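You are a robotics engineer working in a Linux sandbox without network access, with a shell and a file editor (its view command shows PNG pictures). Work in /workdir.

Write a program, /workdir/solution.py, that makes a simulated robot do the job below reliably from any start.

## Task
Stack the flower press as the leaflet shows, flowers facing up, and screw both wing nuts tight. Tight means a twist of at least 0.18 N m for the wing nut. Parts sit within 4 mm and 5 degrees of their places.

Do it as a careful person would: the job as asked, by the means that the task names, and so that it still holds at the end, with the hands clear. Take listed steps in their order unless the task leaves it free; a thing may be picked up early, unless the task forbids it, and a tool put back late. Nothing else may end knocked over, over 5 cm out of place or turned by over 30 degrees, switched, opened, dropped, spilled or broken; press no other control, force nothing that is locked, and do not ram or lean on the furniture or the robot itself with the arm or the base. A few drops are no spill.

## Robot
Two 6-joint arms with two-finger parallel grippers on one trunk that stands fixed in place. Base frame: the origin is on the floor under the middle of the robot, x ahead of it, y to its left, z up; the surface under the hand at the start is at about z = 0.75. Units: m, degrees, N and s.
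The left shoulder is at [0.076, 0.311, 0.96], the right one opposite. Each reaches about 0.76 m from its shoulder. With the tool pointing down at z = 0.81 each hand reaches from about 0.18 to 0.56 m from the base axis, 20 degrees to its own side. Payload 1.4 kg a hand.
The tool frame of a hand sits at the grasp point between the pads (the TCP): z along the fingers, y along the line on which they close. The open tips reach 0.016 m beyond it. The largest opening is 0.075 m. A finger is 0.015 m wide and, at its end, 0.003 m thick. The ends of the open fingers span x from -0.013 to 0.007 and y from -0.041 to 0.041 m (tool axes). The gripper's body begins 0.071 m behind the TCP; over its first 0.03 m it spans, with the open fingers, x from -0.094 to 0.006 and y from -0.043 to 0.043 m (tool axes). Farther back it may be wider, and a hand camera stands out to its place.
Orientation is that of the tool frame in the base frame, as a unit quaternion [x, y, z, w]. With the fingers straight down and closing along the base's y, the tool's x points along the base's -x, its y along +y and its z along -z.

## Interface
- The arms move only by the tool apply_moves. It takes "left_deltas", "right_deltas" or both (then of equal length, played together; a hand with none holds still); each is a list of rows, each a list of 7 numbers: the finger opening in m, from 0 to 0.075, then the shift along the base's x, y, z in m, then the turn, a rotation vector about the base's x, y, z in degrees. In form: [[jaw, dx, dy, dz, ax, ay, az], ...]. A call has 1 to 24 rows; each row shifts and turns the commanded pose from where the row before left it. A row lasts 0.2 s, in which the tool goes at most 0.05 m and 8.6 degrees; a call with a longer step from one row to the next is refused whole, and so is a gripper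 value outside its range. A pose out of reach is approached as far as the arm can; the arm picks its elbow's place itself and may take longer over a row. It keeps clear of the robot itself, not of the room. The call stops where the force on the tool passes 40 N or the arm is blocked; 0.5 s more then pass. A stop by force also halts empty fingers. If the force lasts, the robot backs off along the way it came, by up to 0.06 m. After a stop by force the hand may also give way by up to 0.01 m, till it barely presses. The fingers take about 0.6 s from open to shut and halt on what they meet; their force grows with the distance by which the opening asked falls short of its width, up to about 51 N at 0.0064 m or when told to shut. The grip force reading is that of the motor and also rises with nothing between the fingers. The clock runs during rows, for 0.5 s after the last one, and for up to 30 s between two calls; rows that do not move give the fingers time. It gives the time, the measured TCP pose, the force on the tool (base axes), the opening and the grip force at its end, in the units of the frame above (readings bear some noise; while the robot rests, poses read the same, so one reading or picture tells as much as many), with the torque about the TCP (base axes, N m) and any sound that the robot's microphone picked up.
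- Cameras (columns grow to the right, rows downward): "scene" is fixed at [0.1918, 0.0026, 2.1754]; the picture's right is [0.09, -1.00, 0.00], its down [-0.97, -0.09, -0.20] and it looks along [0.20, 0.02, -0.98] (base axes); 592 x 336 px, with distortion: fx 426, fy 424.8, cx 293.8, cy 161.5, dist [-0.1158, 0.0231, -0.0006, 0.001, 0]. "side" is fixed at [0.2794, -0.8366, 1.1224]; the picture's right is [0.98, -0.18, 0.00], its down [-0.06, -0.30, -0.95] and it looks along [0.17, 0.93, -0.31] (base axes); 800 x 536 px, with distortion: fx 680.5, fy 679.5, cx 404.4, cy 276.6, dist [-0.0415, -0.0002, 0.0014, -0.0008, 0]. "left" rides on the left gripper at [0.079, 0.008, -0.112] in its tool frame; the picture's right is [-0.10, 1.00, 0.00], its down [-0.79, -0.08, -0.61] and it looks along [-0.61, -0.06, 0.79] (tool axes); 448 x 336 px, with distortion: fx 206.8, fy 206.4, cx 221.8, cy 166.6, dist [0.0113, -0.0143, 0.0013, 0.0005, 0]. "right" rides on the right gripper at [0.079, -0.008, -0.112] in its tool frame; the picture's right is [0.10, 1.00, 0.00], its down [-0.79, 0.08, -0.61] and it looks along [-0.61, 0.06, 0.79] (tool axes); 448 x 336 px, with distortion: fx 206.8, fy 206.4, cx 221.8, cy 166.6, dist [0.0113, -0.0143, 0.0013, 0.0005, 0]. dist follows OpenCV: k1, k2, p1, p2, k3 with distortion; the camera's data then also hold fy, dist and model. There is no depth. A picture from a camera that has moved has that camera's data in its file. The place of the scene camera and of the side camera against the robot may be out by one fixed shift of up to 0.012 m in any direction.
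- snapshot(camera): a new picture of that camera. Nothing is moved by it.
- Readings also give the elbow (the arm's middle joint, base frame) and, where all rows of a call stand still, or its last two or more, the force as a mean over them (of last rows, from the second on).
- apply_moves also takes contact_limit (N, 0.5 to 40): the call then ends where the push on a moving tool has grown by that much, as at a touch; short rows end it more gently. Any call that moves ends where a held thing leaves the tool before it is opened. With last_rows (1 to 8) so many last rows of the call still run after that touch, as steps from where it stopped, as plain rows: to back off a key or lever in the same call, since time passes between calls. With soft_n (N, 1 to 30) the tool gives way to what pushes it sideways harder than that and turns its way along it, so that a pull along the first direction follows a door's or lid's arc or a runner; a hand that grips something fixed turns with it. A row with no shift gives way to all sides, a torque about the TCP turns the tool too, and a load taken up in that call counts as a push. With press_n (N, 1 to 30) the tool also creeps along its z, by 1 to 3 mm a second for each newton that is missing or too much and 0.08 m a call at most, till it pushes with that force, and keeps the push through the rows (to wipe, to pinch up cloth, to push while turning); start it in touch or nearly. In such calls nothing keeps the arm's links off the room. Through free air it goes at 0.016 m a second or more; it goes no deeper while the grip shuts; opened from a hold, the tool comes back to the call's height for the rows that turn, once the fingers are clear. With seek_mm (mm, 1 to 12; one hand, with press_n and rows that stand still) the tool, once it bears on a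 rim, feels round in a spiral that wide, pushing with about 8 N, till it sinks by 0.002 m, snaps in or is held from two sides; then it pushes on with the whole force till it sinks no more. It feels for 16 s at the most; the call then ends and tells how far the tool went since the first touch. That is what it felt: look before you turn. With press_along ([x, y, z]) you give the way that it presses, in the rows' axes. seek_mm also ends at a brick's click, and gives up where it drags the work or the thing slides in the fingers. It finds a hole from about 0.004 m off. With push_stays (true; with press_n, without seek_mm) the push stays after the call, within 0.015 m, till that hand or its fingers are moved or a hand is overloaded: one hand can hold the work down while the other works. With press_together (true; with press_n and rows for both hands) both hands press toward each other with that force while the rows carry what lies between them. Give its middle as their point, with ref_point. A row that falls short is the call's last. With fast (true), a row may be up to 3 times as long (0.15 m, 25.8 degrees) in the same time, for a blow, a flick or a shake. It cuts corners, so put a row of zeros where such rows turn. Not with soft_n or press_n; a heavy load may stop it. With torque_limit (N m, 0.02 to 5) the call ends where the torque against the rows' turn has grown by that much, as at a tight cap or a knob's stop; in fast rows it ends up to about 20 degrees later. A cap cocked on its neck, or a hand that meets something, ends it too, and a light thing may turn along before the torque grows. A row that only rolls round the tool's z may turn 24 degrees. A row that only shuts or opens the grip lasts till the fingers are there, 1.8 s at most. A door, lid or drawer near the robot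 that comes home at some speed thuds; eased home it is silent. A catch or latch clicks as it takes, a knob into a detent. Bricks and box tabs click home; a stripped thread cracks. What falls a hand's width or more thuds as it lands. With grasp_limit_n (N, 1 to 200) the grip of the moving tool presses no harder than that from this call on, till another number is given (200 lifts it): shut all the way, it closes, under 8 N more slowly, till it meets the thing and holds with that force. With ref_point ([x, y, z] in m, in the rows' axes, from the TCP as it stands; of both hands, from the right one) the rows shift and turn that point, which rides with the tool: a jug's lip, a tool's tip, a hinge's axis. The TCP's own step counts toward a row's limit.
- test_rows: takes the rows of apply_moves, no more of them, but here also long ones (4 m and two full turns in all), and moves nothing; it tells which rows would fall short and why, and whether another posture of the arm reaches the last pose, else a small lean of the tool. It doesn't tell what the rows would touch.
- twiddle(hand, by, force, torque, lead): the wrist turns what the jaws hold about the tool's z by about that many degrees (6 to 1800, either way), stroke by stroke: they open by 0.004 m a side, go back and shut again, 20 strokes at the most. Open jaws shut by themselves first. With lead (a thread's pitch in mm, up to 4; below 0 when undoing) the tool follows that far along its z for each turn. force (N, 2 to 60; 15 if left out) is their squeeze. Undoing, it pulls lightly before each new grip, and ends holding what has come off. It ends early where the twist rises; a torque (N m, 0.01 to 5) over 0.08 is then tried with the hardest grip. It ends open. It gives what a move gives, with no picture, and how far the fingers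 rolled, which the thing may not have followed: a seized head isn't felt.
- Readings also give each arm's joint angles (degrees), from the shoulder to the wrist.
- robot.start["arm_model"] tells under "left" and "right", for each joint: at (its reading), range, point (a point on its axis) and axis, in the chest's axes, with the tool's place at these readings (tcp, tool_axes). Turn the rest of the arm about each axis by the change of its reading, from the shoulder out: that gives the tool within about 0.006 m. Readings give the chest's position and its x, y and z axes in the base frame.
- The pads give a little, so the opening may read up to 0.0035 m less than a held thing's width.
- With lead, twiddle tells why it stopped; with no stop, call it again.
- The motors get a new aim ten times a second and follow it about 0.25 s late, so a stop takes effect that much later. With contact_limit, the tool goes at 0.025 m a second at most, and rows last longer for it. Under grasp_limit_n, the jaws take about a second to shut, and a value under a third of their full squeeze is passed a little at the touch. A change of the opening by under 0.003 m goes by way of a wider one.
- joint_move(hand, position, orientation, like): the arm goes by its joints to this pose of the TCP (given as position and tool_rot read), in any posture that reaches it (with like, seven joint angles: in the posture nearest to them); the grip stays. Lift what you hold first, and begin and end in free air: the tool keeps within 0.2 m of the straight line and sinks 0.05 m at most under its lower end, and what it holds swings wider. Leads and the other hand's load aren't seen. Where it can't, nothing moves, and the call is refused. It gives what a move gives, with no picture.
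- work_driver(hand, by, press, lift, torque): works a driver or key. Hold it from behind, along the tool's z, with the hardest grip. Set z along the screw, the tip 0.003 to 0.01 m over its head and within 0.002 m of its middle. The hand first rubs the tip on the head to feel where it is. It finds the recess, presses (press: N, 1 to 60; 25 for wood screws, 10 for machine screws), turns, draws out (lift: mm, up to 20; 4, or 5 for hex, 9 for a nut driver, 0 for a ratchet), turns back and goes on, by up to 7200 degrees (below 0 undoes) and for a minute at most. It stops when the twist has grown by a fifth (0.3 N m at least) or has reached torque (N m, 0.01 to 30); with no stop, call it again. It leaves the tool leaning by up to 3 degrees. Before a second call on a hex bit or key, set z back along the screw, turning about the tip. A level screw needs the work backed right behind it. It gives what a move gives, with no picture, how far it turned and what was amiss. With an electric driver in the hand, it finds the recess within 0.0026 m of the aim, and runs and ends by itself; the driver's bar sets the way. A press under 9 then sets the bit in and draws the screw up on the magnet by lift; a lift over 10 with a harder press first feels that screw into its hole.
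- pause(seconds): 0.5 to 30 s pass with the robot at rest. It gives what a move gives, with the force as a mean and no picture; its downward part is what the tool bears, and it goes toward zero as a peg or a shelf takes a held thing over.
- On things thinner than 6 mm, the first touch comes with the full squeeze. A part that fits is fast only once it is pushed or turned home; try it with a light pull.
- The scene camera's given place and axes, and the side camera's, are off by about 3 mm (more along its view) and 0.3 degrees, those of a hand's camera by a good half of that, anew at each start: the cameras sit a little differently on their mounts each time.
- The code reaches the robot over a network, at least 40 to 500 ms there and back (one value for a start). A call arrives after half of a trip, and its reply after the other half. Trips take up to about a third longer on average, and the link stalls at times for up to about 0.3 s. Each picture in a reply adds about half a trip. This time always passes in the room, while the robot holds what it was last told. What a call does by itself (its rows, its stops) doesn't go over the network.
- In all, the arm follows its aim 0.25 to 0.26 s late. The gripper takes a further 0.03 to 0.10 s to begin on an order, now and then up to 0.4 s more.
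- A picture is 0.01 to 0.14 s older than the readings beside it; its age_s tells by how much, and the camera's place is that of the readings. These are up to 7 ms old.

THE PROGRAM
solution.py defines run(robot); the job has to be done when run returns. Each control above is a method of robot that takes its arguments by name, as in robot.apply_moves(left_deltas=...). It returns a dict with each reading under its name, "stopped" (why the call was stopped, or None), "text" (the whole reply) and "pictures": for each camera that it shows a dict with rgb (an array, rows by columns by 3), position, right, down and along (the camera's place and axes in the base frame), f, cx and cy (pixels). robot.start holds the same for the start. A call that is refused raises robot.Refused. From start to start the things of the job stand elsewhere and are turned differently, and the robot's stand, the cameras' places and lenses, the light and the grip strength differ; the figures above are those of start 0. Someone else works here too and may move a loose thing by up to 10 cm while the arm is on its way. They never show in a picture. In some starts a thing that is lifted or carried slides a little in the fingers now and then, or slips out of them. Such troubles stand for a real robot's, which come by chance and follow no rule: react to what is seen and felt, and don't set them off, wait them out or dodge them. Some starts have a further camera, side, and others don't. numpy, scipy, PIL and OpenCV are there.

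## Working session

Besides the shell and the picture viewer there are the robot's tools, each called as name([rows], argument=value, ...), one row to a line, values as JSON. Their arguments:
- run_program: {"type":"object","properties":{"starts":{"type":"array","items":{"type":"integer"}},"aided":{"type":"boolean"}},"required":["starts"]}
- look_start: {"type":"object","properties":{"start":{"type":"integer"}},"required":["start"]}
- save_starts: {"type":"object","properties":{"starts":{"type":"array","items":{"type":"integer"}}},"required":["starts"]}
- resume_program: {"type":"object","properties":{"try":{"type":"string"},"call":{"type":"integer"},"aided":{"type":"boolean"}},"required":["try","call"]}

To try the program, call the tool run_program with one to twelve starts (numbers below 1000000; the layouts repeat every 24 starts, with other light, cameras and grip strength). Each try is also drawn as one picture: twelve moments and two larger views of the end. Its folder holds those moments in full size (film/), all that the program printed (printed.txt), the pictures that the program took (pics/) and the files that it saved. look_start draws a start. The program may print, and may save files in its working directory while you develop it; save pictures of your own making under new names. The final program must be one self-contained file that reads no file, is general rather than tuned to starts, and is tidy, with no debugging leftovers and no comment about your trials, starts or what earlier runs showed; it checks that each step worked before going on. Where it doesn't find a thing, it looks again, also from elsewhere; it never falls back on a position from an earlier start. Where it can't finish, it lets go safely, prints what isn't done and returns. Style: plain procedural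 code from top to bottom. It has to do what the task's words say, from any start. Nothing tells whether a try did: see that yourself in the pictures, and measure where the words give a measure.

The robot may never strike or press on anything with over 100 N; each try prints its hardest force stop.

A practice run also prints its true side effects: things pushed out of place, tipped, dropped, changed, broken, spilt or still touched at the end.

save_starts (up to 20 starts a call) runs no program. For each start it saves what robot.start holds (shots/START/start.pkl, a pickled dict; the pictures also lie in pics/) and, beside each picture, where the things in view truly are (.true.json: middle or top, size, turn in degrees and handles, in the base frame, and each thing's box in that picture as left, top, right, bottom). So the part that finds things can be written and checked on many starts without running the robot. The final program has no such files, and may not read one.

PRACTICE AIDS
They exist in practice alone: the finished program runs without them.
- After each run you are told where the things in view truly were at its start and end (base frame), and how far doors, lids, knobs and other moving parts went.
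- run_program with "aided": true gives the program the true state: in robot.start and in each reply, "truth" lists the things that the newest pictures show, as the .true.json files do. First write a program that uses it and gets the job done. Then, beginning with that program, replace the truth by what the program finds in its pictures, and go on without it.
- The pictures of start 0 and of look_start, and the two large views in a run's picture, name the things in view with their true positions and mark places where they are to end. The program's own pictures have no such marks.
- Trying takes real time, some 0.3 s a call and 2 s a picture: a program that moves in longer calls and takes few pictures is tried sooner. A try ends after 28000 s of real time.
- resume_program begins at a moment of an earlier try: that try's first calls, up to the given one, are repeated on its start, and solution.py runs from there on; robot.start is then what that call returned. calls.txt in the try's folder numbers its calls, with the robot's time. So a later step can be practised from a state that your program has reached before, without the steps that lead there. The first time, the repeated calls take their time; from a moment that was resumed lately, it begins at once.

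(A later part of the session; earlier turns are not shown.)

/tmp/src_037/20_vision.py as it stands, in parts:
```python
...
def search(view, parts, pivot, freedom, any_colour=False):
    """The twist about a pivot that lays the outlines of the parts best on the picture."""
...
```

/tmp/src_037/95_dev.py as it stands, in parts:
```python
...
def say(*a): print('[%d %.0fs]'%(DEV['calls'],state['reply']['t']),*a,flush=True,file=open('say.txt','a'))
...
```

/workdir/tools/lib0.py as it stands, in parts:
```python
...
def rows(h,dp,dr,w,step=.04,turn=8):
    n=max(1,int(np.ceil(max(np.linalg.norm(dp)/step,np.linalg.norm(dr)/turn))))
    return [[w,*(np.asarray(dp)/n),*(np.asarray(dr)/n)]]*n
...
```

```bash
cd /workdir; cat src/50_stack.py src/60_fasten.py
```

```text
# ---------------------------------------------------------------- putting a hole over a bolt

def next_aim(misses, clearance):
    """The likeliest place for a hole to drop on its bolt, given the measured places where it did not."""
    grid = np.stack(np.meshgrid(*[np.linspace(-0.004, 0.004, 33)] * 2), -1)
    odds = 1 / (1 + (grid ** 2).sum(-1) / 0.0012 ** 2) ** 2
    for miss in misses:
        odds *= 1 - 0.7 * np.exp(-(((grid - miss) ** 2).sum(-1) / clearance ** 2) ** 2)
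    return grid.reshape(-1, 2)[ndimage.gaussian_filter(odds, 3).argmax()]


def peck(hand, low, stroke):
    """Go up, round and straight down to a pose. On the same way, friction leaves about the same error."""
    high = shift(z=stroke) @ low
    aside = shift(*turn(azimuth_of(hand, low))[:2, :2] @ (-0.005, 0.005))
    move(hand, shift(z=high[2, 3] - aim_of(hand)[2, 3]) @ aim_of(hand), aside @ high, high, low, speed=0.06, settle=1)


def find_bolt(hand, gap_now, clearance, depth, sink):
    """Peck at a bolt until the held thing's hole sinks over it, by up to depth.

    gap_now() measures the way from the bolt's tip to the hole. The first peck ends in the air.
    """
    centred = shift(*-gap_now()) @ aim_of(hand)
    peck(hand, shift(z=0.006) @ centred, 0.016)
    centred = shift(*-gap_now()) @ aim_of(hand)
    misses = []
    for attempt in range(20):
        aim = next_aim(misses, clearance)
        peck(hand, shift(*aim, -depth) @ centred, depth + 0.012)
        gap = gap_now()
        if gap[2] < -sink and np.linalg.norm(gap[:2]) < 0.004:
            return
        misses.append(gap[:2])
        centred = shift(*(aim - gap[:2]) * max(0.3, 1 / (attempt + 1.4))) @ centred
    raise Trouble(f"the {state['held']['kind']} does not go on the bolt")


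# ---------------------------------------------------------------- stacking

def watch_far_bolt(hand):
    """Bring a hand's camera to look in along the base at the far bolt; gives the base as it sees it."""
    tip = bolt_tip(state['base'], 1)
    leans = list(itertools.product(range(-70, 71, 10), (-45, -35)))
    poses = np.array([sighting(hand, tip[:3, 3], yaw_of(tip) + aside, pitch, 0.21) for aside, pitch in leans])
    scores = comfort(hand, poses, 0.02) - [0.2 * (abs(aside) + pitch) for aside, pitch in leans]
    travel(hand, within_reach(hand, poses[scores.argmax()]), height=0.9, jaw=OPEN)
    return see_base(take_view(hand), state['base'])


def held_over_base(hand, just_seen=True):
    """The held part's pose on the base, as its own hand's camera sees the near ends of both."""
    view = take_view(hand)
    part = held_fit(view)
    state['base'] = see_base(view, level(state['base'], BASE_TOP), corners(part, 0.001), just_seen=just_seen)
    return inverse(state['base']) @ part['at']


def seen_from_far_end(hand, kind, pose):
    """Make a part's pose on the base exact at the far end, with the watching hand's camera."""
    view = take_view(hand)
    part = {'kind': kind, 'at': state['watched'] @ pose}
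    state['watched'] = see_base(view, state['watched'], *([corners(part, 0.003)] if state['held'] else []))
    part['at'] = state['watched'] @ pose
    freedom = spread([0.4, 0.5, 1.5], [1.5, 2, 1])
    starts = [part['at'] @ shift(-BOLT_X) @ spin(1, -tilt) @ turn(yaw) @ shift(BOLT_X)
              for tilt in np.radians([0, 3, -3, 7, 11]) for yaw in (0, 1.5, -1.5)]
    fits = [refine(view, {**part, 'at': start}, freedom, (4, 2.5, 2), -BOLT_X) for start in starts]
    fit = max(fits, key=lambda fit: np.nansum(fit['sides'] * [1, 0, 0.5, 0.5, 1]))
    if not np.any(fit['sides'][[0, 4]] > 0.55):
        raise Trouble(f'the far end of the {kind} is not seen')
    return inverse(state['watched']) @ fit['at']


def hole_gaps(kind, pose):
    """The ways from the near and the far bolt's tip to the holes in a part's underside."""
    return np.array([apply(pose, (x, 0, -SIZE[kind][2])) - (x, 0, BOLT_HEIGHT) for x in (-BOLT_X, BOLT_X)])


def hole_pose(kind, height, tilt=3.5):
    """A part's pose on the base with its near hole at a height over the bolt's tip and its far end raised."""
    return shift(-BOLT_X, 0, BOLT_HEIGHT + height) @ spin(1, -np.radians(tilt)) @ shift(BOLT_X, 0, SIZE[kind][2])


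def lay_on_bolts(hand):
    """Thread the held part on the near bolt, then on the far one, and let it down."""
    kind, watcher = state['held']['kind'], PARTNER[hand]

    def measure(just_seen=True):
        return seen_from_far_end(watcher, kind, held_over_base(hand, just_seen))

    def corrected(pose, wanted):
        goal = state['base'] @ wanted @ inverse(state['base'] @ pose) @ tool_at(hand)
        return nudge(aim_of(hand), goal, tool_at(hand))

    state['watched'] = watch_far_bolt(watcher)
    beside = shift(y=-0.085 * SIDE[hand]) @ hole_pose(kind, 0.03)
    travel(hand, state['base'] @ beside @ inverse(state['held']['at']), 0.85, speed=0.15)
    held_fit(take_view(hand))
    move(hand, corrected(held_over_base(hand, just_seen=False), hole_pose(kind, 0.022)), speed=0.1, settle=1)
    move(hand, corrected(measure(just_seen=False), hole_pose(kind, 0.014)), speed=0.08, settle=1)
    find_bolt(hand, lambda: state['base'][:3, :3] @ hole_gaps(kind, held_over_base(hand))[0], 0.001, 0.007, 0.0025)

    pose = measure()
    for attempt in range(10):
        if hole_gaps(kind, pose)[1, 2] < -0.0045:
            break
        if attempt:
            move(hand, shift(z=0.016) @ aim_of(hand), speed=0.05, settle=1)
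            pose = measure()
        if hole_gaps(kind, pose)[0, 2] > -0.001:
            raise Trouble(f'the {kind} came off the near bolt')
        move(hand, corrected(pose, hole_pose(kind, hole_gaps(kind, pose)[0, 2])), speed=0.04)
        for _ in range(3):
            move(hand, shift(z=-0.02 - hole_gaps(kind, pose)[0, 2]) @ aim_of(hand), speed=0.04, settle=1)
            pose = measure()
            if np.any(hole_gaps(kind, pose)[:, 2] < (-0.0175, -0.0045)):
                break
    else:
        raise Trouble(f'the {kind} does not go on the far bolt')

    lowest = stack_height() - BOLT_HEIGHT + max(0.0095 - SIZE[kind][2], 0.001)
    move(hand, corrected(pose, hole_pose(kind, min(lowest, hole_gaps(kind, pose)[0, 2]), tilt=1)), speed=0.04, settle=1)
    let_go(hand)
    state['stack'].append(kind)
    state['top'], state['placer'] = shift(z=stack_height()), (hand, aim_of(hand))


def pat_down():
    """Pat both ends of the stack with the shut fingers."""
    for hand in SIDE:
        park(PARTNER[hand])
        spot = facing_away(hand, state['base']) @ shift(-0.06, 0, stack_height())
        poses = np.array([spot @ hang(heading, 15) @ shift(z=-TIP) for heading in range(-90, 91, 15)])
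        pose = poses[comfort(hand, poses, 0.05).argmax()]
        travel(hand, raised(hand, pose, 0.05), jaw=0.0)
        move(hand, shift(z=-0.008) @ pose, raised(hand, pose, 0.06), speed=0.05)


def check_top():
    """Make sure from both ends that the top part lies flat and square on the stack, and note just where."""
    (hand, above), kind, seat = state['placer'], state['stack'][-1], shift(z=stack_height())
    if state['retry']:
        pat_down()
        state['watched'] = watch_far_bolt(PARTNER[hand])
        travel(hand, raised(hand, above, 0.015 * state['retry']), jaw=OPEN)
    view = take_view(hand)
    base = see_base(view, level(state['base'], BASE_TOP))
    state['base'] = level(base, BASE_TOP)
    near = refine(view, {'kind': kind, 'at': base @ seat}, spread([1.5, 1, 0.5], [0.2, 0.2, 0.4]), (3, 2, 2))
    far = hole_gaps(kind, seen_from_far_end(PARTNER[hand], kind, seat))[1] - hole_gaps(kind, seat)[1]
    if not np.any(near['sides'][[1, 4]] > 0.4) or np.abs(far[:2]).max() > 0.004 or far[2] > 0.012:
        raise Trouble(f'the {kind} does not lie flat on the stack')
    offsets = np.clip([(hole_gaps(kind, inverse(base) @ near['at']) - hole_gaps(kind, seat))[0], far], -0.001, 0.001)
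    state['top'] = seat @ shift(*offsets.mean(0)[:2]) @ spin(2, (offsets[1, 1] - offsets[0, 1]) / (2 * BOLT_X))


def plan_transfer(hand, part):
    """The best grip for taking a part to the bolts: its score, the grip, and the base turned to match."""
    grips, strains = grip_choices()
    ends = np.array([turn(0 if grip[0, 0] < 0 else 180) for grip in grips])
    first = comfort(hand, part['at'] @ grips, 0.015) - strains - 1000 * ~clear_of_press(part['at'] @ grips)
    base = facing_away(hand, state['base'])
    scores = first + 1.5 * comfort(hand, base @ shift(z=stack_height() + 0.01) @ ends @ grips, 0.05)
    return scores.max(), grips[scores.argmax()], base


def stack_part(kind):
    """Find the nearest part of a kind, pull it into reach if need be, and put it on the bolts."""
    if state['retry'] and not state['stack']:
        place_base()
    for _ in range(4):
        parts = loose_parts(kind)
        choices = [(hand, part) for hand in SIDE for part in parts if part['kind'] == kind]
        hand, part = min(choices, key=lambda choice: radius_of(choice[0], choice[1]['at']))
        score, grip, base = plan_transfer(hand, part)
        if score > -9 or radius_of(hand, part['at']) < 0.47 or not pull_closer(
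                hand, part, [base_part(), *(other for other in parts if other is not part)]):
            break
    if score < -100:
        raise Trouble(f'the {kind} is out of reach')
    state['base'] = base
    pick_up(hand, inspect(hand, part, grip), grip)
    lay_on_bolts(hand)


# ---------------------------------------------------------------- handling washers and wing nuts

def ground_under(view, point):
    """The heights on which a small thing may lie that is seen on the ray through a point."""
    for part in ({'kind': 'board', 'at': state['base'] @ shift(z=stack_height())}, base_part()):
        top = part['at'][2, 3]
        if depth_inside(part, on_level(view, point, top + 0.004)) > -0.002:
            return [top]
    return [TABLE, REST_PLATE, REST_TOP]


def nut_at(view, point, reach):
    """The likeliest wing nut that stands near the ray through a point."""
    return nut_near(view, shift(*on_level(view, point, ground_under(view, point)[0] + RINGS['nut'][2])), reach)


def washer_at(view, point, reach):
    """The likeliest washer near the ray through a point, x across its rest. Its size tells how high it lies."""
    rings = [ring_near(view, 'washer', shift(*on_level(view, point, ground + RINGS['washer'][2])), reach)
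             for ground in ground_under(view, point)]
    washer = max(rings, key=lambda ring: ring['fit'])
    on_rails = washer['at'][2, 3] > REST_TOP
    return {**washer, 'at': washer['at'] @ turn(rest_direction(view, washer) + 90 * (on_rails or state['retry'] % 2))}


def rest_direction(view, washer):
    """The yaw from a washer along its rest, which is reddish."""
    red, _, blue = np.moveaxis(np.log(view['image'] + 8), -1, 0)
    inside = [(x, y, 0) for x in np.linspace(-0.015, 0.067, 12) for y in (-0.014, 0.014)]
    outside = [(x, y, 0) for x in np.linspace(-0.015, 0.067, 12) for y in (-0.024, 0.024)]
    frames = [level(washer['at'], TABLE + 0.005) @ turn(yaw) for yaw in range(0, 360, 4)]
    inner, outer = (sample(red - blue, project(view, np.array([apply(frame, points) for frame in frames])))
                    for points in (inside, outside))
    return 4 * (np.minimum(inner, 0.6).mean(1) - 0.5 * np.minimum(outer, 0.6).mean(1)).argmax()


def small_at(view, part, reach, least):
    """A washer or wing nut as a view shows it near its place; None if it fits less well than asked."""
    found = (nut_at if part['kind'] == 'nut' else washer_at)(view, part['at'][:3, 3], reach)
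    return found if found['fit'] > least else None


def look_closely(part):
    return small_at(view_of(part['at'], 0.19), part, 0.015, 0.8 - 0.02 * state['retry'])


def is_new(part):
    known = [other['at'] for other in state['loose'][part['kind']]]
    known += [bolt_tip(state['base'], side) for side in (1, -1)]
    return min(distance(part['at'], pose) for pose in known) > 0.016


def spot_small(view, kind):
    """Where a view seems to show washers or wing nuts, on the table or on the press."""
    finder, height = find_nuts if kind == 'nut' else find_washers, RINGS[kind][2]
    parts = finder(view, shift(0.52, 0, height + (TABLE if kind == 'nut' else REST_TOP)), (0.66, 1.2))
    if state['stack']:
        parts += finder(view, state['base'] @ shift(z=stack_height() + height), (0.24, 0.09))
    return [part for part in parts if part['fit'] > 0.78 - 0.02 * state['retry']]


def sweep(kind, count):
    """Go over the table with the hands' cameras until so many loose washers or wing nuts are known."""
    for view in itertools.chain(sweep_views(0.27), sweep_views(0.22)):
        for part in spot_small(view, kind):
            part = is_new(part) and look_closely(part)
            if part and is_new(part):
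                state['loose'][kind].append(part)
        if len(state['loose'][kind]) >= count:
            return


def look_again_at(part):
    """A known washer or wing nut, freshly seen; it is forgotten if it is no longer there."""
    fresh, known = look_closely(part), state['loose'][part['kind']]
    known[:] = [other for other in (*known, fresh) if other and other is not part]
    return fresh


def look_for(kind, hand):
    """The loose washer or wing nut nearest to an arm, freshly seen."""
    for _ in range(4):
        if not state['loose'][kind]:
            sweep(kind, 1)
        if not state['loose'][kind]:
            break
        part = look_again_at(min(state['loose'][kind], key=lambda part: radius_of(hand, part['at'])))
        if part:
            return part
    raise Trouble(f'no loose {kind} is to be seen')


def pinch(kind, heading, pitch):
    """The tool pose, in the frame of a washer or wing nut, that has its ring between the fingertips."""
    below = 0.0045 - 0.003 * np.sin(np.radians(pitch)) if kind == 'nut' else 0.0
    return shift(z=-below) @ hang(heading, pitch) @ shift(x=0.001, z=0.004 - TIP)


def pinch_scores(hand, part, pitch, sways):
    """The grips of one pitch on a small part, and how good each is."""
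    grips = np.array([pinch(part['kind'], end + sway, pitch) for end in (0, 180) for sway in sways])
    poses = part['at'] @ grips
    clear = clear_of_press(poses) & clear_of_press(poses, FINGER_BALLS)
    return grips, comfort(hand, poses, 0.02) - 0.25 * np.abs(np.tile(sways, 2)) - 1000 * ~clear


def held_ring(view):
    """Where the held washer or wing nut is in a view of its hand; it may have slid."""
    held = state['held']
    if width_of(view['camera']) < 0.004:
        raise Trouble(f"the {held['kind']} slipped out of the fingers")
    whole, frame = {**view, 'clear': np.ones_like(view['clear'])}, view['tool'] @ held['at']
    found = nut_near(view, frame, 0.005, 0.00025) if held['kind'] == 'nut' else ring_near(whole, 'washer', frame, 0.005)
    if found['fit'] < 0.45:
        raise Trouble(f"the {held['kind']} is not seen in the fingers")
    frame[:3, 3] = found['at'][:3, 3]
    held['at'] = inverse(view['tool']) @ frame
    return frame


def pick_small(hand, part, grip):
    """Take a washer or wing nut: feel for what it lies on, look once more and shut the fingers on its ring."""
    kind = part['kind']
    ground = part['at'][2, 3] - RINGS[kind][2]
    floor = REST_PLATE if abs(ground - REST_TOP) < 0.0005 else ground
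    clearance = apply(part['at'] @ grip, (0.004, 0, TIP))[2] - floor
    opening = 0.03 + 0.012 * abs(grip[0, 1])

    def grip_pose(lift):
        return raised(hand, part['at'] @ grip, lift)

    def look_again():
        seen_now = small_at(take_view(hand), part, 0.012, 0.58)
        if not seen_now or kind == 'nut' and abs(wrap(yaw_of(seen_now['at']) - yaw_of(part['at']), 180)) > 20:
            raise Trouble(f'the {kind} is not where it was seen')
        part['at'][:2, 3] = seen_now['at'][:2, 3]

    travel(hand, grip_pose(0.045), jaw=opening)
    look_again()
    touch_down(hand, grip_pose(-clearance))
    move(hand, grip_pose(0.035), speed=0.1, settle=2)
    look_again()
    grasp(hand, kind, grip_pose(max(-clearance, 0)), opening)
    state['loose'][kind][:] = [other for other in state['loose'][kind] if other is not part]
    state['held'] = {'kind': kind, 'hand': hand, 'from': part['at'], 'grip': tool_at(hand),
                     'at': inverse(tool_at(hand)) @ part['at'] @ shift(z=0.001 * (kind == 'washer'))}
    state['held']['at'][1, 3] = 0
    rise(hand, 0.05)


def see_tip(view, side, just_seen=False):
    """The tip of a bolt, told by the hole or the washer at its foot. The edges of the press tell where to look."""
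    held = state['held']
    tip = bolt_tip(state['base'] if just_seen else see_base(view, level(state['base'], BASE_TOP)), side)
    tip[:3, 3] = on_level(view, tip[:3, 3], BASE_TOP + BOLT_HEIGHT)
    radius, _, height = (HOLE_RADIUS, 0, 0) if held and held['kind'] == 'washer' else RINGS['washer']
    if held:
        view = without(view, *(apply(view['tool'] @ held['at'], body) for body in solids(held['kind'])), margin=2)
    foot, fit = round_on_wood(view, np.r_[tip[:2, 3], BASE_TOP + stack_height() + height / 2], radius, 0.01)
    if fit > 0.33:
        tip[:2, 3] = foot[:2]
    state['base'] = level(tip @ shift(-side * BOLT_X), BASE_TOP)
    return tip[:3, 3]


def onto_bolt(hand, side, heading):
    """Bring the held washer or wing nut down over a bolt, with the hand at this heading."""
    held = state['held']
    thickness = RINGS[held['kind']][2]

    def gap_now(just_seen=True):
        view = take_view(hand)
        hole, tip = apply(held_ring(view), (0, 0, -thickness)), see_tip(view, side, just_seen)
        if (tool_at(hand) - aim_of(hand))[2, 3] > 0.009 and 0.001 < hole[2] - tip[2] < 0.006:
            seemed, hole = hole, on_level(view, hole, tip[2])
            held['at'] = inverse(view['tool']) @ shift(*hole - seemed) @ view['tool'] @ held['at']
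        return hole - tip

    def on_tip():
        tool = turn(heading - yaw_of(held['grip'])) @ held['grip']
        tool[:3, 3] += bolt_tip(state['base'], side)[:3, 3] - apply(tool @ held['at'], (0, 0, -thickness))
        return tool

    travel(hand, shift(z=0.03) @ on_tip(), speed=0.15)
    gap_now(just_seen=False)
    if held['kind'] == 'washer':
        lowest = min(apply(on_tip(), (0.004, 0, TIP))[2], BASE_TOP + BOLT_HEIGHT)
        touch = shift(*state['base'][:2, 0] * -0.032 * side, BASE_TOP + stack_height() - lowest) @ on_tip()
    else:
        touch = on_tip() @ shift(y=0.0045)
    touch_down(hand, touch)
    move(hand, shift(z=0.025) @ touch, shift(z=0.02) @ on_tip(), speed=0.1, settle=1)
    find_bolt(hand, gap_now, 0.0008, *((0.013, 0.0042) if held['kind'] == 'washer' else (0.011, 0.0013)))


def washer_is_on(view, side, just_seen=False):
    seat = shift(*see_tip(view, side, just_seen)[:2], BASE_TOP + stack_height() + RINGS['washer'][2])
    return ring_near(view, 'washer', seat, 0.002)['fit'] > 0.65


def put_on_washer(side):
    if state['retry'] and washer_is_on(view_of(bolt_tip(state['base'], side), 0.16), side):
        return
    tip, options = bolt_tip(state['base'], side), []
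    washer = look_for('washer', 'left' if tip[1, 3] > 0 else 'right')
    for hand, pitch in itertools.product(SIDE, (0, 8, 16, 24, 32)):
        grips, scores = pinch_scores(hand, washer, pitch, (0, 12, -12, 24, -24))
        headings = azimuth_of(hand, tip) + np.arange(-90, 91, 10)
        places = np.array([shift(*tip[:3, 3]) @ pinch('washer', heading, pitch) for heading in headings])
        there = comfort(hand, places, 0.03) - 0.03 * np.abs(wrap(headings - yaw_of(tip) - 90 - 90 * side))
        score = scores.max() + there.max() - 0.5 * pitch
        options.append((score, hand, grips[scores.argmax()], headings[there.argmax()]))
    score, hand, grip, heading = max(options, key=lambda option: option[0])
    if score < -100:
        raise Trouble('the washer is out of reach')
    park(PARTNER[hand])
    pick_small(hand, washer, grip)
    onto_bolt(hand, side, heading)
    let_go(hand, 0.034)
    if not washer_is_on(take_view(hand), side, just_seen=True):
        raise Trouble('the washer does not lie round the bolt')
```

```bash
cd /workdir; cat src/65_screw.py src/80_run.py src/95_dev.py probes/hooks.py probes/full.py
```

```text
# ---------------------------------------------------------------- screwing on the wing nuts

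def nut_seat():
    """The height of the top of a wing nut's boss when it has run down."""
    return BASE_TOP + stack_height() + RINGS['washer'][2] + RINGS['nut'][2]


def plan_strokes(side):
    """The hand that turns the nut on a bolt, its pitch, and the heading in the middle of its strokes."""
    tip, options = bolt_tip(state['base'], side), []
    for hand, pitch in itertools.product(SIDE, range(0, 31, 5)):
        middle = azimuth_of(hand, tip)
        poses = np.array([shift(*tip[:3, 3]) @ pinch('nut', middle + sway, pitch) for sway in range(-95, 96, 19)])
        score = comfort(hand, poses, 0.02).min() - 0.8 * pitch - 20 * radius_of(hand, tip)
        options.append((score, hand, pitch, middle))
    score, hand, pitch, middle = max(options)
    if score < -100:
        raise Trouble('the bolt is out of reach')
    return hand, pitch, middle


def move_nut(nut, takers, pitch, base):
    """Move a wing nut to a spot by the base's place, or on the full press, where one of the takers can take it.

    False if no hand can do that.
    """
    press = {'kind': 'base', 'at': base}
    room = cv2.distanceTransform(bare_table(survey()[0]).astype(np.uint8), cv2.DIST_L2, 3) * MAP_STEP
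    free = (room > 0.035) & footprint(press, 0.2) & ~footprint(press, 0.06) & ~footprint(base_part(), 0.05)
    on_top = [apply(base, (x, 0, stack_height())) for x in (0, -0.025, 0.025) if 'board' in state['stack']]
    on_table = map_grid()[::10, ::10][free[::10, ::10]]
    spots = np.array([shift(*spot) @ shift(z=RINGS['nut'][2]) for spot in (*on_top, *on_table)])

    def access(hand, lean):
        poses = spots[:, None] @ np.array([pinch('nut', heading, lean) for heading in range(0, 360, 15)])
        return poses, comfort(hand, poses, 0.03) - 1000 * ~(clear_of_press(poses) & clear_of_press(poses, FINGER_BALLS))

    again = np.max([access(hand, pitch)[1] for hand in takers], axis=0)
    again = ndimage.minimum_filter1d(np.maximum(again, np.roll(again, 12, axis=1)), 3, mode='wrap')
    again -= 20 * np.linalg.norm(spots[:, None, :2, 3] - base[:2, 3], axis=-1)
    options = []
    for hand, lean in itertools.product(SIDE, (0, 10, 20, 30, 36, 42, 46)):
        grips, first = pinch_scores(hand, nut, lean, range(-60, 61, 10))
        places, second = access(hand, lean)
        best = np.unravel_index((second + again).argmax(), second.shape)
        score = first.max() + (second + again)[best] - 0.3 * lean
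        options.append((score, hand, grips[first.argmax()], places[best], best[0]))
    score, hand, grip, place, spot = max(options, key=lambda option: option[0])
    if score < -100 or radius_of(hand, nut['at']) > 0.66:
        return False
    pick_small(hand, nut, grip)
    nut['at'] = level(place @ state['held']['at'], spots[spot, 2, 3])
    put_down(hand, nut['at'])
    state['loose']['nut'].append(nut)
    return True


def push_nut(nut):
    """Bring a wing nut that is too far off to be taken nearer, by pushing it sideways with the flat of the fingers."""
    bare = bare_table(survey()[0]) | round_nuts()
    room = cv2.distanceTransform(bare.astype(np.uint8), cv2.DIST_L2, 3) * MAP_STEP
    options = []
    pushes = itertools.product(SIDE, range(-50, 51, 5), (50, 54, 58, 60), (0.04, 0.08), (0, 1))
    for hand, sway, lean, length, side in pushes:
        direction = azimuth_of(hand, nut['at']) + sway
        out = turn(direction)[:3, 0]
        touch = reaching_out(np.r_[nut['at'][:2, 3], TABLE + 0.005] + 0.005 * out, direction, lean)[side]
        ahead = 0.97 * touch[:2, 0] - 0.24 * out[:2]
        poses = np.array([shift(*way) @ touch for way in (-0.028 * touch[:2, 0], (0, 0), length * ahead)])
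        end = shift(*ahead * length) @ nut['at']
        lane = nut['at'][:3, 3] + np.linspace(-0.02, length, 8)[:, None] * np.r_[ahead, 0]
        spare = ease(hand, poses).min()
        if spare > -7 and clear_of_press(poses).all() and sample(room, map_pixels(lane[None])).min() > 0.02:
            cost = (1000 * min(radius_of(arm, end) for arm in SIDE) + 3 * max(8 - spare, 0) + 3 * lean
                    + 0.8 * abs(wrap(direction - yaw_of(nut['at']), 180)))
            options.append((cost, hand, poses[0], poses[2][:2, 3] - poses[0][:2, 3]))
    if not options:
        raise Trouble('the wing nut is out of reach')
    _, hand, start, way = min(options, key=lambda option: option[0])
    travel(hand, raised(hand, start, 0.04), jaw=0.005)
    slide(hand, start, way)
    clear = tool_at(hand) @ shift(-0.015)
    move(hand, clear, raised(hand, clear, 0.05), speed=0.08)
    nut['at'] = shift(*0.7 * way) @ nut['at']
    nut.update(small_at(view_of(nut['at'], 0.19), nut, 0.05, 0.75) or {})


def bear_on(hand, pose, force):
    follow(hand, [nudge(aim_of(hand), bearing_down(hand, pose, force), aim_of(hand), t) for t in [*eased(8), 1]])


def stroke_poses(side, step, end):
    """The poses that turn the held nut clockwise by steps, until the hand is so far past its middle heading."""
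    nut, axis = state['nuts'][side], shift(*bolt_tip(state['base'], side)[:2, 3])
    start = tool_at(nut['hand'])
    angle = max(wrap(yaw_of(start) - nut['middle']) + end, 1)
    return [axis @ turn(-a) @ inverse(axis) @ start for a in np.linspace(0, angle, int(angle / step) + 2)]


def stroke(side, force):
    """Turn the held nut as far as the wrist goes, pressing on it. True if it met resistance on the way."""
    nut = state['nuts'][side]
    hand, poses = nut['hand'], stroke_poses(side, 8, 90)
    bear_on(hand, poses[0], force)
    stopped = follow(hand, [bearing_down(hand, pose, force) for pose in poses[1:]], torque_limit=0.12)
    turns = (wrap(yaw_of(poses[0]) - yaw_of(tool_at(hand)) - 90) + 90) / 360
    nut['height'] = max(nut['height'] - THREAD_PITCH * turns, nut_seat())
    return stopped is not None


def release_nut(side):
    nut = state['nuts'][side]
    bear_on(nut['hand'], tool_at(nut['hand']), 0)
    nut['wings'] = yaw_of(tool_at(nut['hand']))
    set_jaw(nut['hand'], 0.05)


def nut_on_bolt(view, side):
    """The yaw of the wings of the nut on a bolt; None if a view shows none there."""
    found = nut_near(view, shift(*see_tip(view, side)[:2], state['nuts'][side]['height']), 0.004, 0.00025)
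    return yaw_of(found['at']) if found['fit'] > 0.5 else None


def take_nut(side):
    """Swing back over the nut on a bolt and take it along its wings. False if it is not there."""
    nut = state['nuts'][side]
    hand = nut['hand']

    def heading():
        return nut['middle'] + 20 + wrap(nut['wings'] - nut['middle'] - 20, 180)

    def grip_pose(heading, lift):
        place = shift(*bolt_tip(state['base'], side)[:2, 3], nut['height'] + lift)
        return place @ pinch('nut', heading, nut['pitch'])

    if distance(tool_at(hand), bolt_tip(state['base'], side)) > 0.02:
        park(PARTNER[hand])
        travel(hand, grip_pose(heading(), 0.03), jaw=0.05)
        nut['felt_at'] = np.inf
    now = nut['middle'] + wrap(yaw_of(tool_at(hand)) - nut['middle'])
    follow(hand, [grip_pose(now + (heading() - now) * t, 0.025) for t in [0, *eased(20), 1]])
    wings = nut_on_bolt(take_view(hand), side)
    if wings is None:
        move(hand, grip_pose(nut['middle'], 0.06), settle=2)
        wings = nut_on_bolt(take_view(hand), side)
    if wings is None:
        return False
    if abs(wrap(wings - nut['wings'], 180)) > 8:
        nut['wings'] = wings
    if abs(heading() - nut['felt_at']) > 30:
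        nut['felt_at'], state['jaw'][hand] = heading(), 0.034
        move(hand, grip_pose(heading(), 0.025))
        touch_down(hand, grip_pose(heading(), BASE_TOP + stack_height() + RINGS['nut'][2] - nut['height']))
    grasp(hand, 'nut', grip_pose(heading(), 0.004), 0.03)
    return True


def put_on_nut(side):
    """Set a wing nut on a bolt and give it its first half turn."""
    state['nuts'].pop(side, None)
    hand, pitch, middle = plan_strokes(side)
    for _ in range(7):
        nut = look_for('nut', hand)
        grips, scores = pinch_scores(hand, nut, pitch, (0, 8, -8, 16, -16))
        if scores.max() > -100:
            break
        if not move_nut(nut, [hand], pitch, state['base']):
            push_nut(nut)
    else:
        raise Trouble('the wing nut is out of reach')
    park(PARTNER[hand])
    pick_small(hand, nut, grips[scores.argmax()])
    onto_bolt(hand, side, middle + 90)
    state['nuts'][side] = {'hand': hand, 'pitch': pitch, 'middle': middle, 'felt_at': middle + 90, 'tight': False,
                           'due': TIGHT, 'height': (tool_at(hand) @ state['held']['at'])[2, 3]}
    state['held'] = None
    stroke(side, 5)
    release_nut(side)


def tighten(side):
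    """Turn the held nut on in small steps. True once it is tight, False at the end of the wrist's way.

    The hand bears down hard, so that the press does not turn on the table. The torque asked of the
    wrist is well over the nut's due, as the friction of joints and fingertips is read with it.
    """
    nut = state['nuts'][side]
    hand, poses = nut['hand'], stroke_poses(side, 4, 112)
    bear_on(hand, poses[0], HOLD_DOWN)
    torques = [0.0] * 12
    for pose in poses[1:]:
        if follow(hand, [bearing_down(hand, pose, HOLD_DOWN)] * 3):
            break
        torques.append(state['reply'][hand + '_moment'][2])
        if np.mean(torques[-2:]) > nut['due'] or np.mean(torques[-12:]) > 0.8 * nut['due']:
            print(f'A wing nut is tight: the wrist reads {torques[-1]:.2f} N m')
            return True
    nut['due'] = max(nut['due'] - 0.03, 0.75 * TIGHT)
    return False


def stays_put(side):
    """Whether the wings of a nut that was let go still stand where the fingers, which lead them, left them."""
    nut = state['nuts'][side]
    rise(nut['hand'], 0.025)
    wings = nut_on_bolt(take_view(nut['hand']), side)
    return wings is not None and abs(wrap(wings - nut['wings'] - 10, 180)) < 32


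def screw_down(side):
    """Put a wing nut on a bolt and run it down by half turns, until it is tight."""
    for _ in range(26):
        if side not in state['nuts'] or not take_nut(side):
            put_on_nut(side)
            continue
        nut = state['nuts'][side]
        nut['tight'] = (nut['tight'] or stroke(side, 12)) and tighten(side)
        release_nut(side)
        if nut['tight'] and stays_put(side):
            return rise(nut['hand'], 0.04)
    raise Trouble('the wing nut does not run down the bolt')


# ---------------------------------------------------------------- the job

def find_base():
    """Look for the base in the scene camera's picture, unless it still is where it was."""
    scene, parts = survey()
    if 'base' in state and sound(refine(scene, press_at(scene, state['base']), spread(2, 0.5), (2, 1.5))):
        return
    bases = [part['at'] for part in parts if part['kind'] == 'base']
    if not bases:
        raise Trouble('the base is not to be seen')
    yaw = yaw_of(state.get('base', np.eye(4)))
    state['base'] = shift(*bases[0][:2, 3], BASE_TOP) @ turn(yaw + wrap(yaw_of(bases[0]) - yaw, 180))


def get_ready():
    scene, parts = survey()
    if not any(part['kind'] == 'base' for part in parts):
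        raise Trouble('the base is not to be seen')
    find_edges(scene)
    calibrate(*survey())
    find_base()


def free_the_blotters():
    for _ in range(4):
        scene, parts = survey()
        board = next((part for part in parts if part['kind'] == 'board'), None)
        if not board:
            raise Trouble('the board is not to be seen')
        if {part['kind'] for part in parts if not part['covered']} >= set(BLOTTERS):
            return
        bare = bare_table(scene)
        goal, _ = choose_work_place(bare)
        clear_board(board, bare & ~footprint({'kind': 'base', 'at': goal}, 0.02))
    raise Trouble('the blotters are not all to be seen')


def place_base():
    """Carry the base to where both hands can work on it, after moving the wing nuts that stand there."""
    find_base()
    goal, cost = choose_work_place(bare_table(survey()[0]))
    if work_costs(state['base'][None])[0] < cost + 3:
        return
    for known in [nut for nut in state['loose']['nut'] if gap_to(goal, nut) < NUT_ROOM]:
        nut = look_again_at(known)
        if not nut or not move_nut(nut, SIDE, 0, goal):
            raise Trouble('a wing nut could not be moved out of the way')
    carry_base(goal)


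def recover():
    """Lay down what is held, and take both hands up and away."""
    held = state['held']
    try:
        if held and held['kind'] != 'base' and width_of(held['hand']) > 0.004:
            rise(held['hand'], 0.05)
            put_down(held['hand'], held['from'])
    except Trouble as trouble:
        print(f"While laying down the {held['kind']}: {trouble}")
    state['held'] = None
    for hand in SIDE:
        follow(hand, path(hand, aim_of(hand), tool_at(hand), 0.05))
        set_jaw(hand, min(width_of(hand) + 0.014, OPEN), grasp_limit_n=200)
        follow(hand, path(hand, aim_of(hand), raised(hand, aim_of(hand), 0.06 * (tool_at(hand)[2, 3] < 0.87)), 0.1))


def run(robot):
    begin(robot)
    steps = [('calibrating', get_ready), ('looking for the wing nuts', sweep, 'nut', 2),
             ('clearing the blotters', free_the_blotters), ('placing the base', place_base)]
    for kind in LEAFLET_ORDER:
        steps += [(f'stacking the {kind}', stack_part, kind), (f'checking the {kind}', check_top)]
    steps += [('putting on a washer', put_on_washer, side) for side in (-1, 1)]
    steps += [('screwing on a wing nut', screw_down, side) for side in (-1, 1)]
    steps += [('trying a wing nut again', screw_down, side) for side in (-1, 1)]
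    for number, (name, step, *arguments) in enumerate(steps):
        for state['retry'] in range(7):
            try:
                if state['retry'] and 'base' in state:
                    find_base()
                step(*arguments)
                break
            except (Trouble, robot.Refused, ValueError, IndexError, cv2.error) as trouble:
                print(f'While {name}: {trouble}')
                recover()
        else:
            print('Not done:', ', '.join(name for name, *_ in steps[number:]))
            return
# ---- development hooks
import pickle, sys, time
def kind_of(t):
    n=t['name']; return n.split()[0] if 'blotter' in n else 'rest' if n=='drying rest' else 'wrest' if n=='washer rest' else n.split()[-1]
LOG=[]; CALLS=[]; DEV={'calls':0}
def say(*a): print('[%d %.0fs]'%(DEV['calls'],state['reply']['t']),*a,flush=True,file=open('say.txt','a'))
def mm(x): return (np.asarray(x)*1000).round(1).tolist()
def tw(x): return mm(x[:3])+np.degrees(x[3:]).round(2).tolist()
class Tap:
    def __init__(s,robot): s.r=robot; s.start=robot.start; s.Refused=robot.Refused
    def snapshot(s,camera):
        o=s.r.snapshot(camera=camera); DEV['calls']+=1; DEV['truth']=o.get('truth')
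        LOG.append(dict(cam=camera,pic={k:v for k,v in o['pictures'][camera].items() if k!='rgb'},truth=o.get('truth'),call=DEV['calls'],tag=sys._getframe(2).f_code.co_name,
                        r={k:v for k,v in state['reply'].items() if k not in('pictures','text','arm_model')},errors=dict(state['errors']),scene_twist=state['scene_twist'],extra=__import__('copy').deepcopy({k:state.get(k) for k in('base','watched','held','stack','wall','near_edge','loose','top','nuts')})))
        return o
    def __getattr__(s,n):
        def f(**k):
            o=getattr(s.r,n)(**k); DEV['calls']+=1
            fr=sys._getframe(1); names=[]
            while fr and len(names)<7: names.append(fr.f_code.co_name); fr=fr.f_back
            CALLS.append(dict(call=DEV['calls'],k={a:(np.float32(b) if 'deltas' in a else b) for a,b in k.items()},by=names,cmd=dict(state['command']),errors=dict(state['errors']),r={a:b for a,b in o.items() if a not in('pictures','arm_model','truth','text')}))
            for l in o['text'].split('\n'):
                if any(w in l for w in('ound','heard','thud','click','crack')): say('SOUND',l[:150])
            if o['stopped']: say('STOP',o['stopped'])
            if n=='joint_move': say('RESYNC',names[1:5]); CALLS.pop()
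            return o
        return f
def save_log(): pickle.dump(dict(log=LOG,calls=CALLS,mount=state['mount']),open('log.pkl','wb'))
def checkpoint(name):
    move('left',aim_of('left'))
    pickle.dump(({k:v for k,v in state.items() if k not in('robot','reply')},DEV['calls']),open('ck_%s.pkl'%name,'wb')); say('checkpoint',name)
def restore(robot,path):
    s,DEV['calls']=pickle.load(open(path,'rb')); state.update(s,robot=Tap(robot),reply=robot.start)
def true_things(kind): return [t for t in DEV['truth'] or [] if kind_of(t)==kind]
def vs_truth(part):
    T=true_things(part['kind'])
    if not T: return None
    t=min(T,key=lambda t:np.linalg.norm(part['at'][:2,3]-t['centre'][:2])); z=.765 if part['kind']=='base' else t['centre'][2]+t['size'][2]/2
    return mm(part['at'][:3,3]-[*t['centre'][:2],z])+[round(float(wrap(yaw_of(part['at'])-t['yaw'],180)),1)]
def show_parts(parts): say([(p['kind'],int(p['covered'])) for p in parts])
_la=look_at
def look_at(hand,part,freedom):
    f=_la(hand,part,freedom); say('look',hand,part['kind'],f and ('%.2f'%f['fit'],tw(untwist(inverse(part['at'])@f['at'])))); return f
_hb=held_over_base
def held_over_base(hand,just_seen=True):
    p=_hb(hand,just_seen); say('own',mm(hole_gaps(state['held']['kind'],p)),'lag',mm((tool_at(hand)-aim_of(hand))[:3,3])); return p
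_sf=seen_from_far_end
def seen_from_far_end(hand,kind,pose):
    p=_sf(hand,kind,pose); T=[t for t in true_things(kind) if np.linalg.norm(t['centre'][:2]-state['base'][:2,3])<.03]
    say('   far',mm(hole_gaps(kind,p)),T and max(T,key=lambda t:t['centre'][2])['foot_top_z']); return p
_pt=plan_transfer
def plan_transfer(hand,part):
    o=_pt(hand,part); say('plan',hand,part['kind'],'r %.3f score %.1f'%(radius_of(hand,part['at']),o[0]),to_polar(hand,part['at']@o[1])[3:].round()); return o
_dr=drag
def drag(hand,part,way): say('drag',part['kind'],mm(way)); _dr(hand,part,way)
_hr=held_ring
def held_ring(view):
    r=_hr(view); DEV['ring']=r; return r
_rn=ring_near
def ring_near(view,kind,frame,reach):
    r=_rn(view,kind,frame,reach); DEV['rfit']=r['fit']; return r
_np=nut_near
def nut_near(view,frame,reach,step=0.0005):
    r=_np(view,frame,reach,step); DEV['rfit']=r['fit']
    if not state['held'] and step<0.0004: say(' nut on bolt %.2f'%r['fit'],mm((r['at']-frame)[:2,3]),round(wrap(yaw_of(r['at'])-yaw_of(view['tool']),180)))
    return r
_st=see_tip
def see_tip(view,side,*a):
    t=_st(view,side,*a); h=state['held']
    if h and 'ring' in DEV: say(' ring-tip',mm(DEV['ring'][:3,3]-t),'fit %.2f'%DEV['rfit'],'held',mm(h['at'][:3,3]),'lag',mm((tool_at(h['hand'])-aim_of(h['hand']))[:3,3]))
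    return t
_sa=small_at
def small_at(view,part,reach,least):
    f=_sa(view,part,reach,least); say('small',view['camera'],part['kind'],f and ('%.2f'%f['fit'],mm(f['at'][:3,3]),round(yaw_of(f['at'])),vs_truth(f))); return f
_ps=pick_small
def pick_small(hand,part,grip):
    say('pick',hand,to_polar(hand,part['at']@grip)[3:].round()); _ps(hand,part,grip); say('width',width_of(hand))
def truth_line(*kinds): return [(t['centre'],t['yaw']) for t in DEV['truth'] or [] if kind_of(t) in kinds and (t['centre'][2]>.79 or kind_of(t)=='base')]
_stroke=stroke
def stroke(side,force):
    n=state['nuts'][side]; hand=n['hand']; z0=tool_at(hand)[2,3]; o=_stroke(side,force); r=state['reply']
    say('stroke',o,'z',mm([z0,tool_at(hand)[2,3],n['height']]),'yaw',round(wrap(yaw_of(tool_at(hand))-n['middle'])),'M',r[hand+'_moment'],'F',r[hand+'_wrist_force'],'w',width_of(hand),truth_line('nut','base')); return o
_tg=tighten
def tighten(side):
    n=state['nuts'][side]; hand=n['hand']; c=len(CALLS); o=_tg(side)
    say('tight',o,[x['r'][hand+'_moment'][2] for x in CALLS[c:]],'F',state['reply'][hand+'_wrist_force'],truth_line('nut','base')); return o
def stepper(f):
    def g(*a):
        f(*a)
        DEV['n']=DEV.get('n',0)+1; checkpoint('%02d'%DEV['n'])
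    return g
get_ready,free_the_blotters,place_base,check_top,put_on_washer,screw_down=map(stepper,(get_ready,free_the_blotters,place_base,check_top,put_on_washer,screw_down))
_td=touch_down
def touch_down(hand,touch):
    z=state['errors'][hand][12]; _td(hand,touch); say('touch',hand,'excess',mm(z-state['errors'][hand][12]),'lag',mm((tool_at(hand)-aim_of(hand))[:3,3]))
_rc=recover
def recover():
    say('TROUBLE',sys.exc_info()[1]); DEV['troubles']=DEV.get('troubles',0)+1
    if DEV['calls']>1400 or DEV['troubles']>DEV.get('most',5): raise KeyboardInterrupt
    _rc()
_run=run
def run(robot):
    try: _run(Tap(robot))
    except KeyboardInterrupt: say('GAVE UP')
    finally: save_log()
```

```bash
cd /workdir; cat tools/ed.py; grep -nE "tight|TROUBLE|checkpoint 1[2-9]" runs/037_start45/say.txt | cut -c1-420 | tail -20; echo; grep -nE "far|own|TROUBLE" runs/037_start43/say.txt | cut -c1-150 | awk -F: '$1>0' | grep -B28 -m1 TROUBLE | head -40
```

```text
def sub(path,old,new,count=1):
    s=open(path).read(); assert old in s,(path,old); open(path,'w').write(s.replace(old,new,count))
def swap(path,name,new):
    """replace top-level def name by new text"""
    import re
    s=open(path).read(); m=re.search(r'^def %s\(.*?(?=^\S|\Z)'%name,s.replace('\ndef %s('%name,'\ndef %s('%name),re.S|re.M)
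    a=s.index('def %s('%name) if s.startswith('def %s('%name) else s.index('\ndef %s('%name)+1
    m=re.search(r'^\S',s[a+1:][s[a+1:].index('\n'):],re.M); b=len(s) if not m else a+1+s[a+1:].index('\n')+m.start()
    open(path,'w').write(s[:a]+(new.strip('\n')+'\n\n\n' if new.strip() else '')+s[b:])
139:[526 898s] checkpoint 12
151:[565 965s] checkpoint 13
190:[811 1458s] tight False [-0.03, 0.11, 0.18, 0.16, 0.24, 0.25, 0.27, 0.28, 0.29, 0.35, 0.29, 0.3, 0.2, 0.2, 0.14, 0.08, 0.2, 0.41, 0.44, 0.23, 0.17, 0.22, 0.21, 0.12, 0.08, 0.1, 0.1, 0.08, 0.09, 0.1, 0.13, 0.14, 0.15, 0.14, 0.17, 0.17, 0.23, 0.2, 0.19, 0.24, 0.18, 0.23, 0.18, 0.25, 0.22, 0.25, 0.2, 0.26, 0.21, 0.22] F [3.9, -1.1, 24.5] []
191:[816 1469s] TROUBLE the base is not where it was seen
196:[850 1528s] tight True [-0.05, 0.12, 0.1, 0.14, 0.25, 0.71] F [-2.1, -0.7, 22.2] []
198:[856 1535s] checkpoint 14
199:[856 1535s] TROUBLE the bolt is out of reach
200:[865 1550s] TROUBLE the bolt is out of reach
201:[872 1557s] TROUBLE the bolt is out of reach
202:[879 1563s] TROUBLE the bolt is out of reach
203:[886 1570s] TROUBLE the bolt is out of reach

154:[499 948s] own [[1.0, 0.2, -14.4], [0.4, -0.8, -0.1]] lag [3.9, -4.9, 24.6]
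155:[500 948s]    far [[1.0, 0.0, -14.6], [0.6, -0.3, -3.6]] []
156:[502 950s] own [[0.9, 0.1, -14.4], [0.3, -0.7, -0.5]] lag [4.0, -4.9, 29.7]
157:[503 950s]    far [[0.8, 0.1, -14.1], [0.5, -0.3, -3.8]] []
158:[505 954s] own [[0.8, 0.1, -14.2], [0.3, -0.6, -0.4]] lag [3.8, -4.9, 14.7]
159:[506 954s]    far [[0.8, 0.0, -14.3], [0.5, -0.3, -3.5]] []
160:[509 958s] own [[0.8, 0.1, -14.3], [0.2, -0.7, -0.6]] lag [3.9, -5.4, 19.7]
161:[510 958s]    far [[0.8, -0.0, -14.4], [0.4, -0.2, -3.4]] []
162:[512 961s] own [[0.8, 0.1, -14.4], [0.2, -0.7, -1.0]] lag [4.0, -5.4, 25.3]
163:[513 961s]    far [[0.7, 0.0, -14.5], [0.4, -0.1, -3.6]] []
164:[515 963s] own [[0.7, 0.1, -14.4], [0.2, -0.5, -1.5]] lag [4.1, -5.4, 30.5]
165:[516 963s]    far [[0.7, 0.1, -14.5], [0.3, 0.0, -3.6]] []
166:[518 966s] own [[0.6, 0.1, -14.1], [0.1, -0.5, -1.2]] lag [4.1, -5.1, 15.4]
167:[519 966s]    far [[0.6, 0.0, -14.2], [0.2, 0.0, -3.5]] []
168:[522 971s] own [[0.6, 0.1, -14.2], [0.1, -0.4, -1.5]] lag [4.1, -5.6, 20.8]
169:[523 971s]    far [[0.5, 0.0, -14.2], [0.2, 0.0, -3.6]] []
170:[525 974s] own [[0.6, 0.1, -14.3], [0.1, -0.4, -1.6]] lag [4.2, -5.6, 26.2]
171:[526 974s]    far [[0.6, -0.1, -14.3], [0.2, 0.2, -3.6]] []
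172:[528 976s] own [[0.5, 0.1, -14.3], [0.0, -0.3, -1.9]] lag [4.3, -5.5, 31.9]
173:[529 976s]    far [[0.4, 0.2, -13.9], [0.1, -0.0, -3.7]] []
174:[531 979s] own [[0.4, 0.0, -14.1], [-0.1, -0.2, -1.7]] lag [4.7, -5.5, 16.7]
175:[532 979s]    far [[0.3, -0.0, -13.9], [0.0, 0.2, -4.0]] []
176:[535 984s] own [[0.3, 0.0, -14.2], [-0.2, -0.3, -1.9]] lag [4.8, -5.9, 22.3]
177:[536 984s]    far [[0.3, -0.0, -14.3], [-0.1, 0.5, -4.1]] []
178:[538 986s] own [[0.3, 0.0, -14.2], [-0.2, -0.3, -2.0]] lag [4.8, -5.7, 27.5]
179:[539 986s]    far [[0.3, -0.2, -14.3], [-0.1, 0.6, -4.0]] []
180:[541 989s] own [[0.2, 0.1, -14.2], [-0.2, -0.1, -2.2]] lag [4.8, -5.8, 32.9]
181:[542 989s]    far [[0.3, -0.1, -14.3], [-0.0, 0.8, -4.0]] []
182:[542 989s] TROUBLE the spacer does not go on the far bolt
```

```bash
cd /workdir; cat > /tmp/farz.py <<'E'
import glob,re,ast,collections
H=collections.Counter(); rows=[]
for f in sorted(glob.glob('runs/03[0-7]_start*/say.txt')):
    L=open(f).read().split('\n')
    for i,l in enumerate(L):
        if '   far' in l and 'own' in L[i-1]:
            g=ast.literal_eval(re.search(r'\[\[.*?\]\]',l).group(0)); lag=ast.literal_eval(L[i-1].split('lag ')[1])
            if g[0][2]<-11 and g[1][2]>-8: rows.append((f[5:16],l.split(']')[0],g[0][2],g[1],lag[2]))
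import numpy as np
z=np.array([r[3][2] for r in rows if '037_start43' not in r[0]]); print(np.histogram(z,np.arange(-8,6)))
for r in rows:
    if -4.6<r[3][2]<-1.5 and '037_start43' not in r[0]: print(r)
E
python3 /tmp/farz.py | cut -c1-150 | head -50
```

```text
(array([13, 12,  6,  4,  3,  0,  8,  5,  1,  1,  2,  1,  3]), array([-8, -7, -6, -5, -4, -3, -2, -1,  0,  1,  2,  3,  4,  5]))
('030_start4/', '[371 757s', -14.8, [0.2, 0.4, -3.8], 10.2)
('030_start4/', '[374 760s', -15.1, [0.1, 0.3, -4.3], 14.8)
('032_start31', '[359 685s', -14.4, [-0.3, -1.1, -1.7], 10.9)
('032_start31', '[362 688s', -17.6, [-0.2, -1.2, -4.0], 13.9)
('032_start31', '[365 690s', -17.6, [-0.8, 0.4, -4.2], -1.0)
('032_start31', '[369 694s', -13.9, [-0.1, -0.9, -1.9], 4.3)
('037_start44', '[453 788s', -15.2, [-0.2, -0.8, -3.9], 10.8)
```

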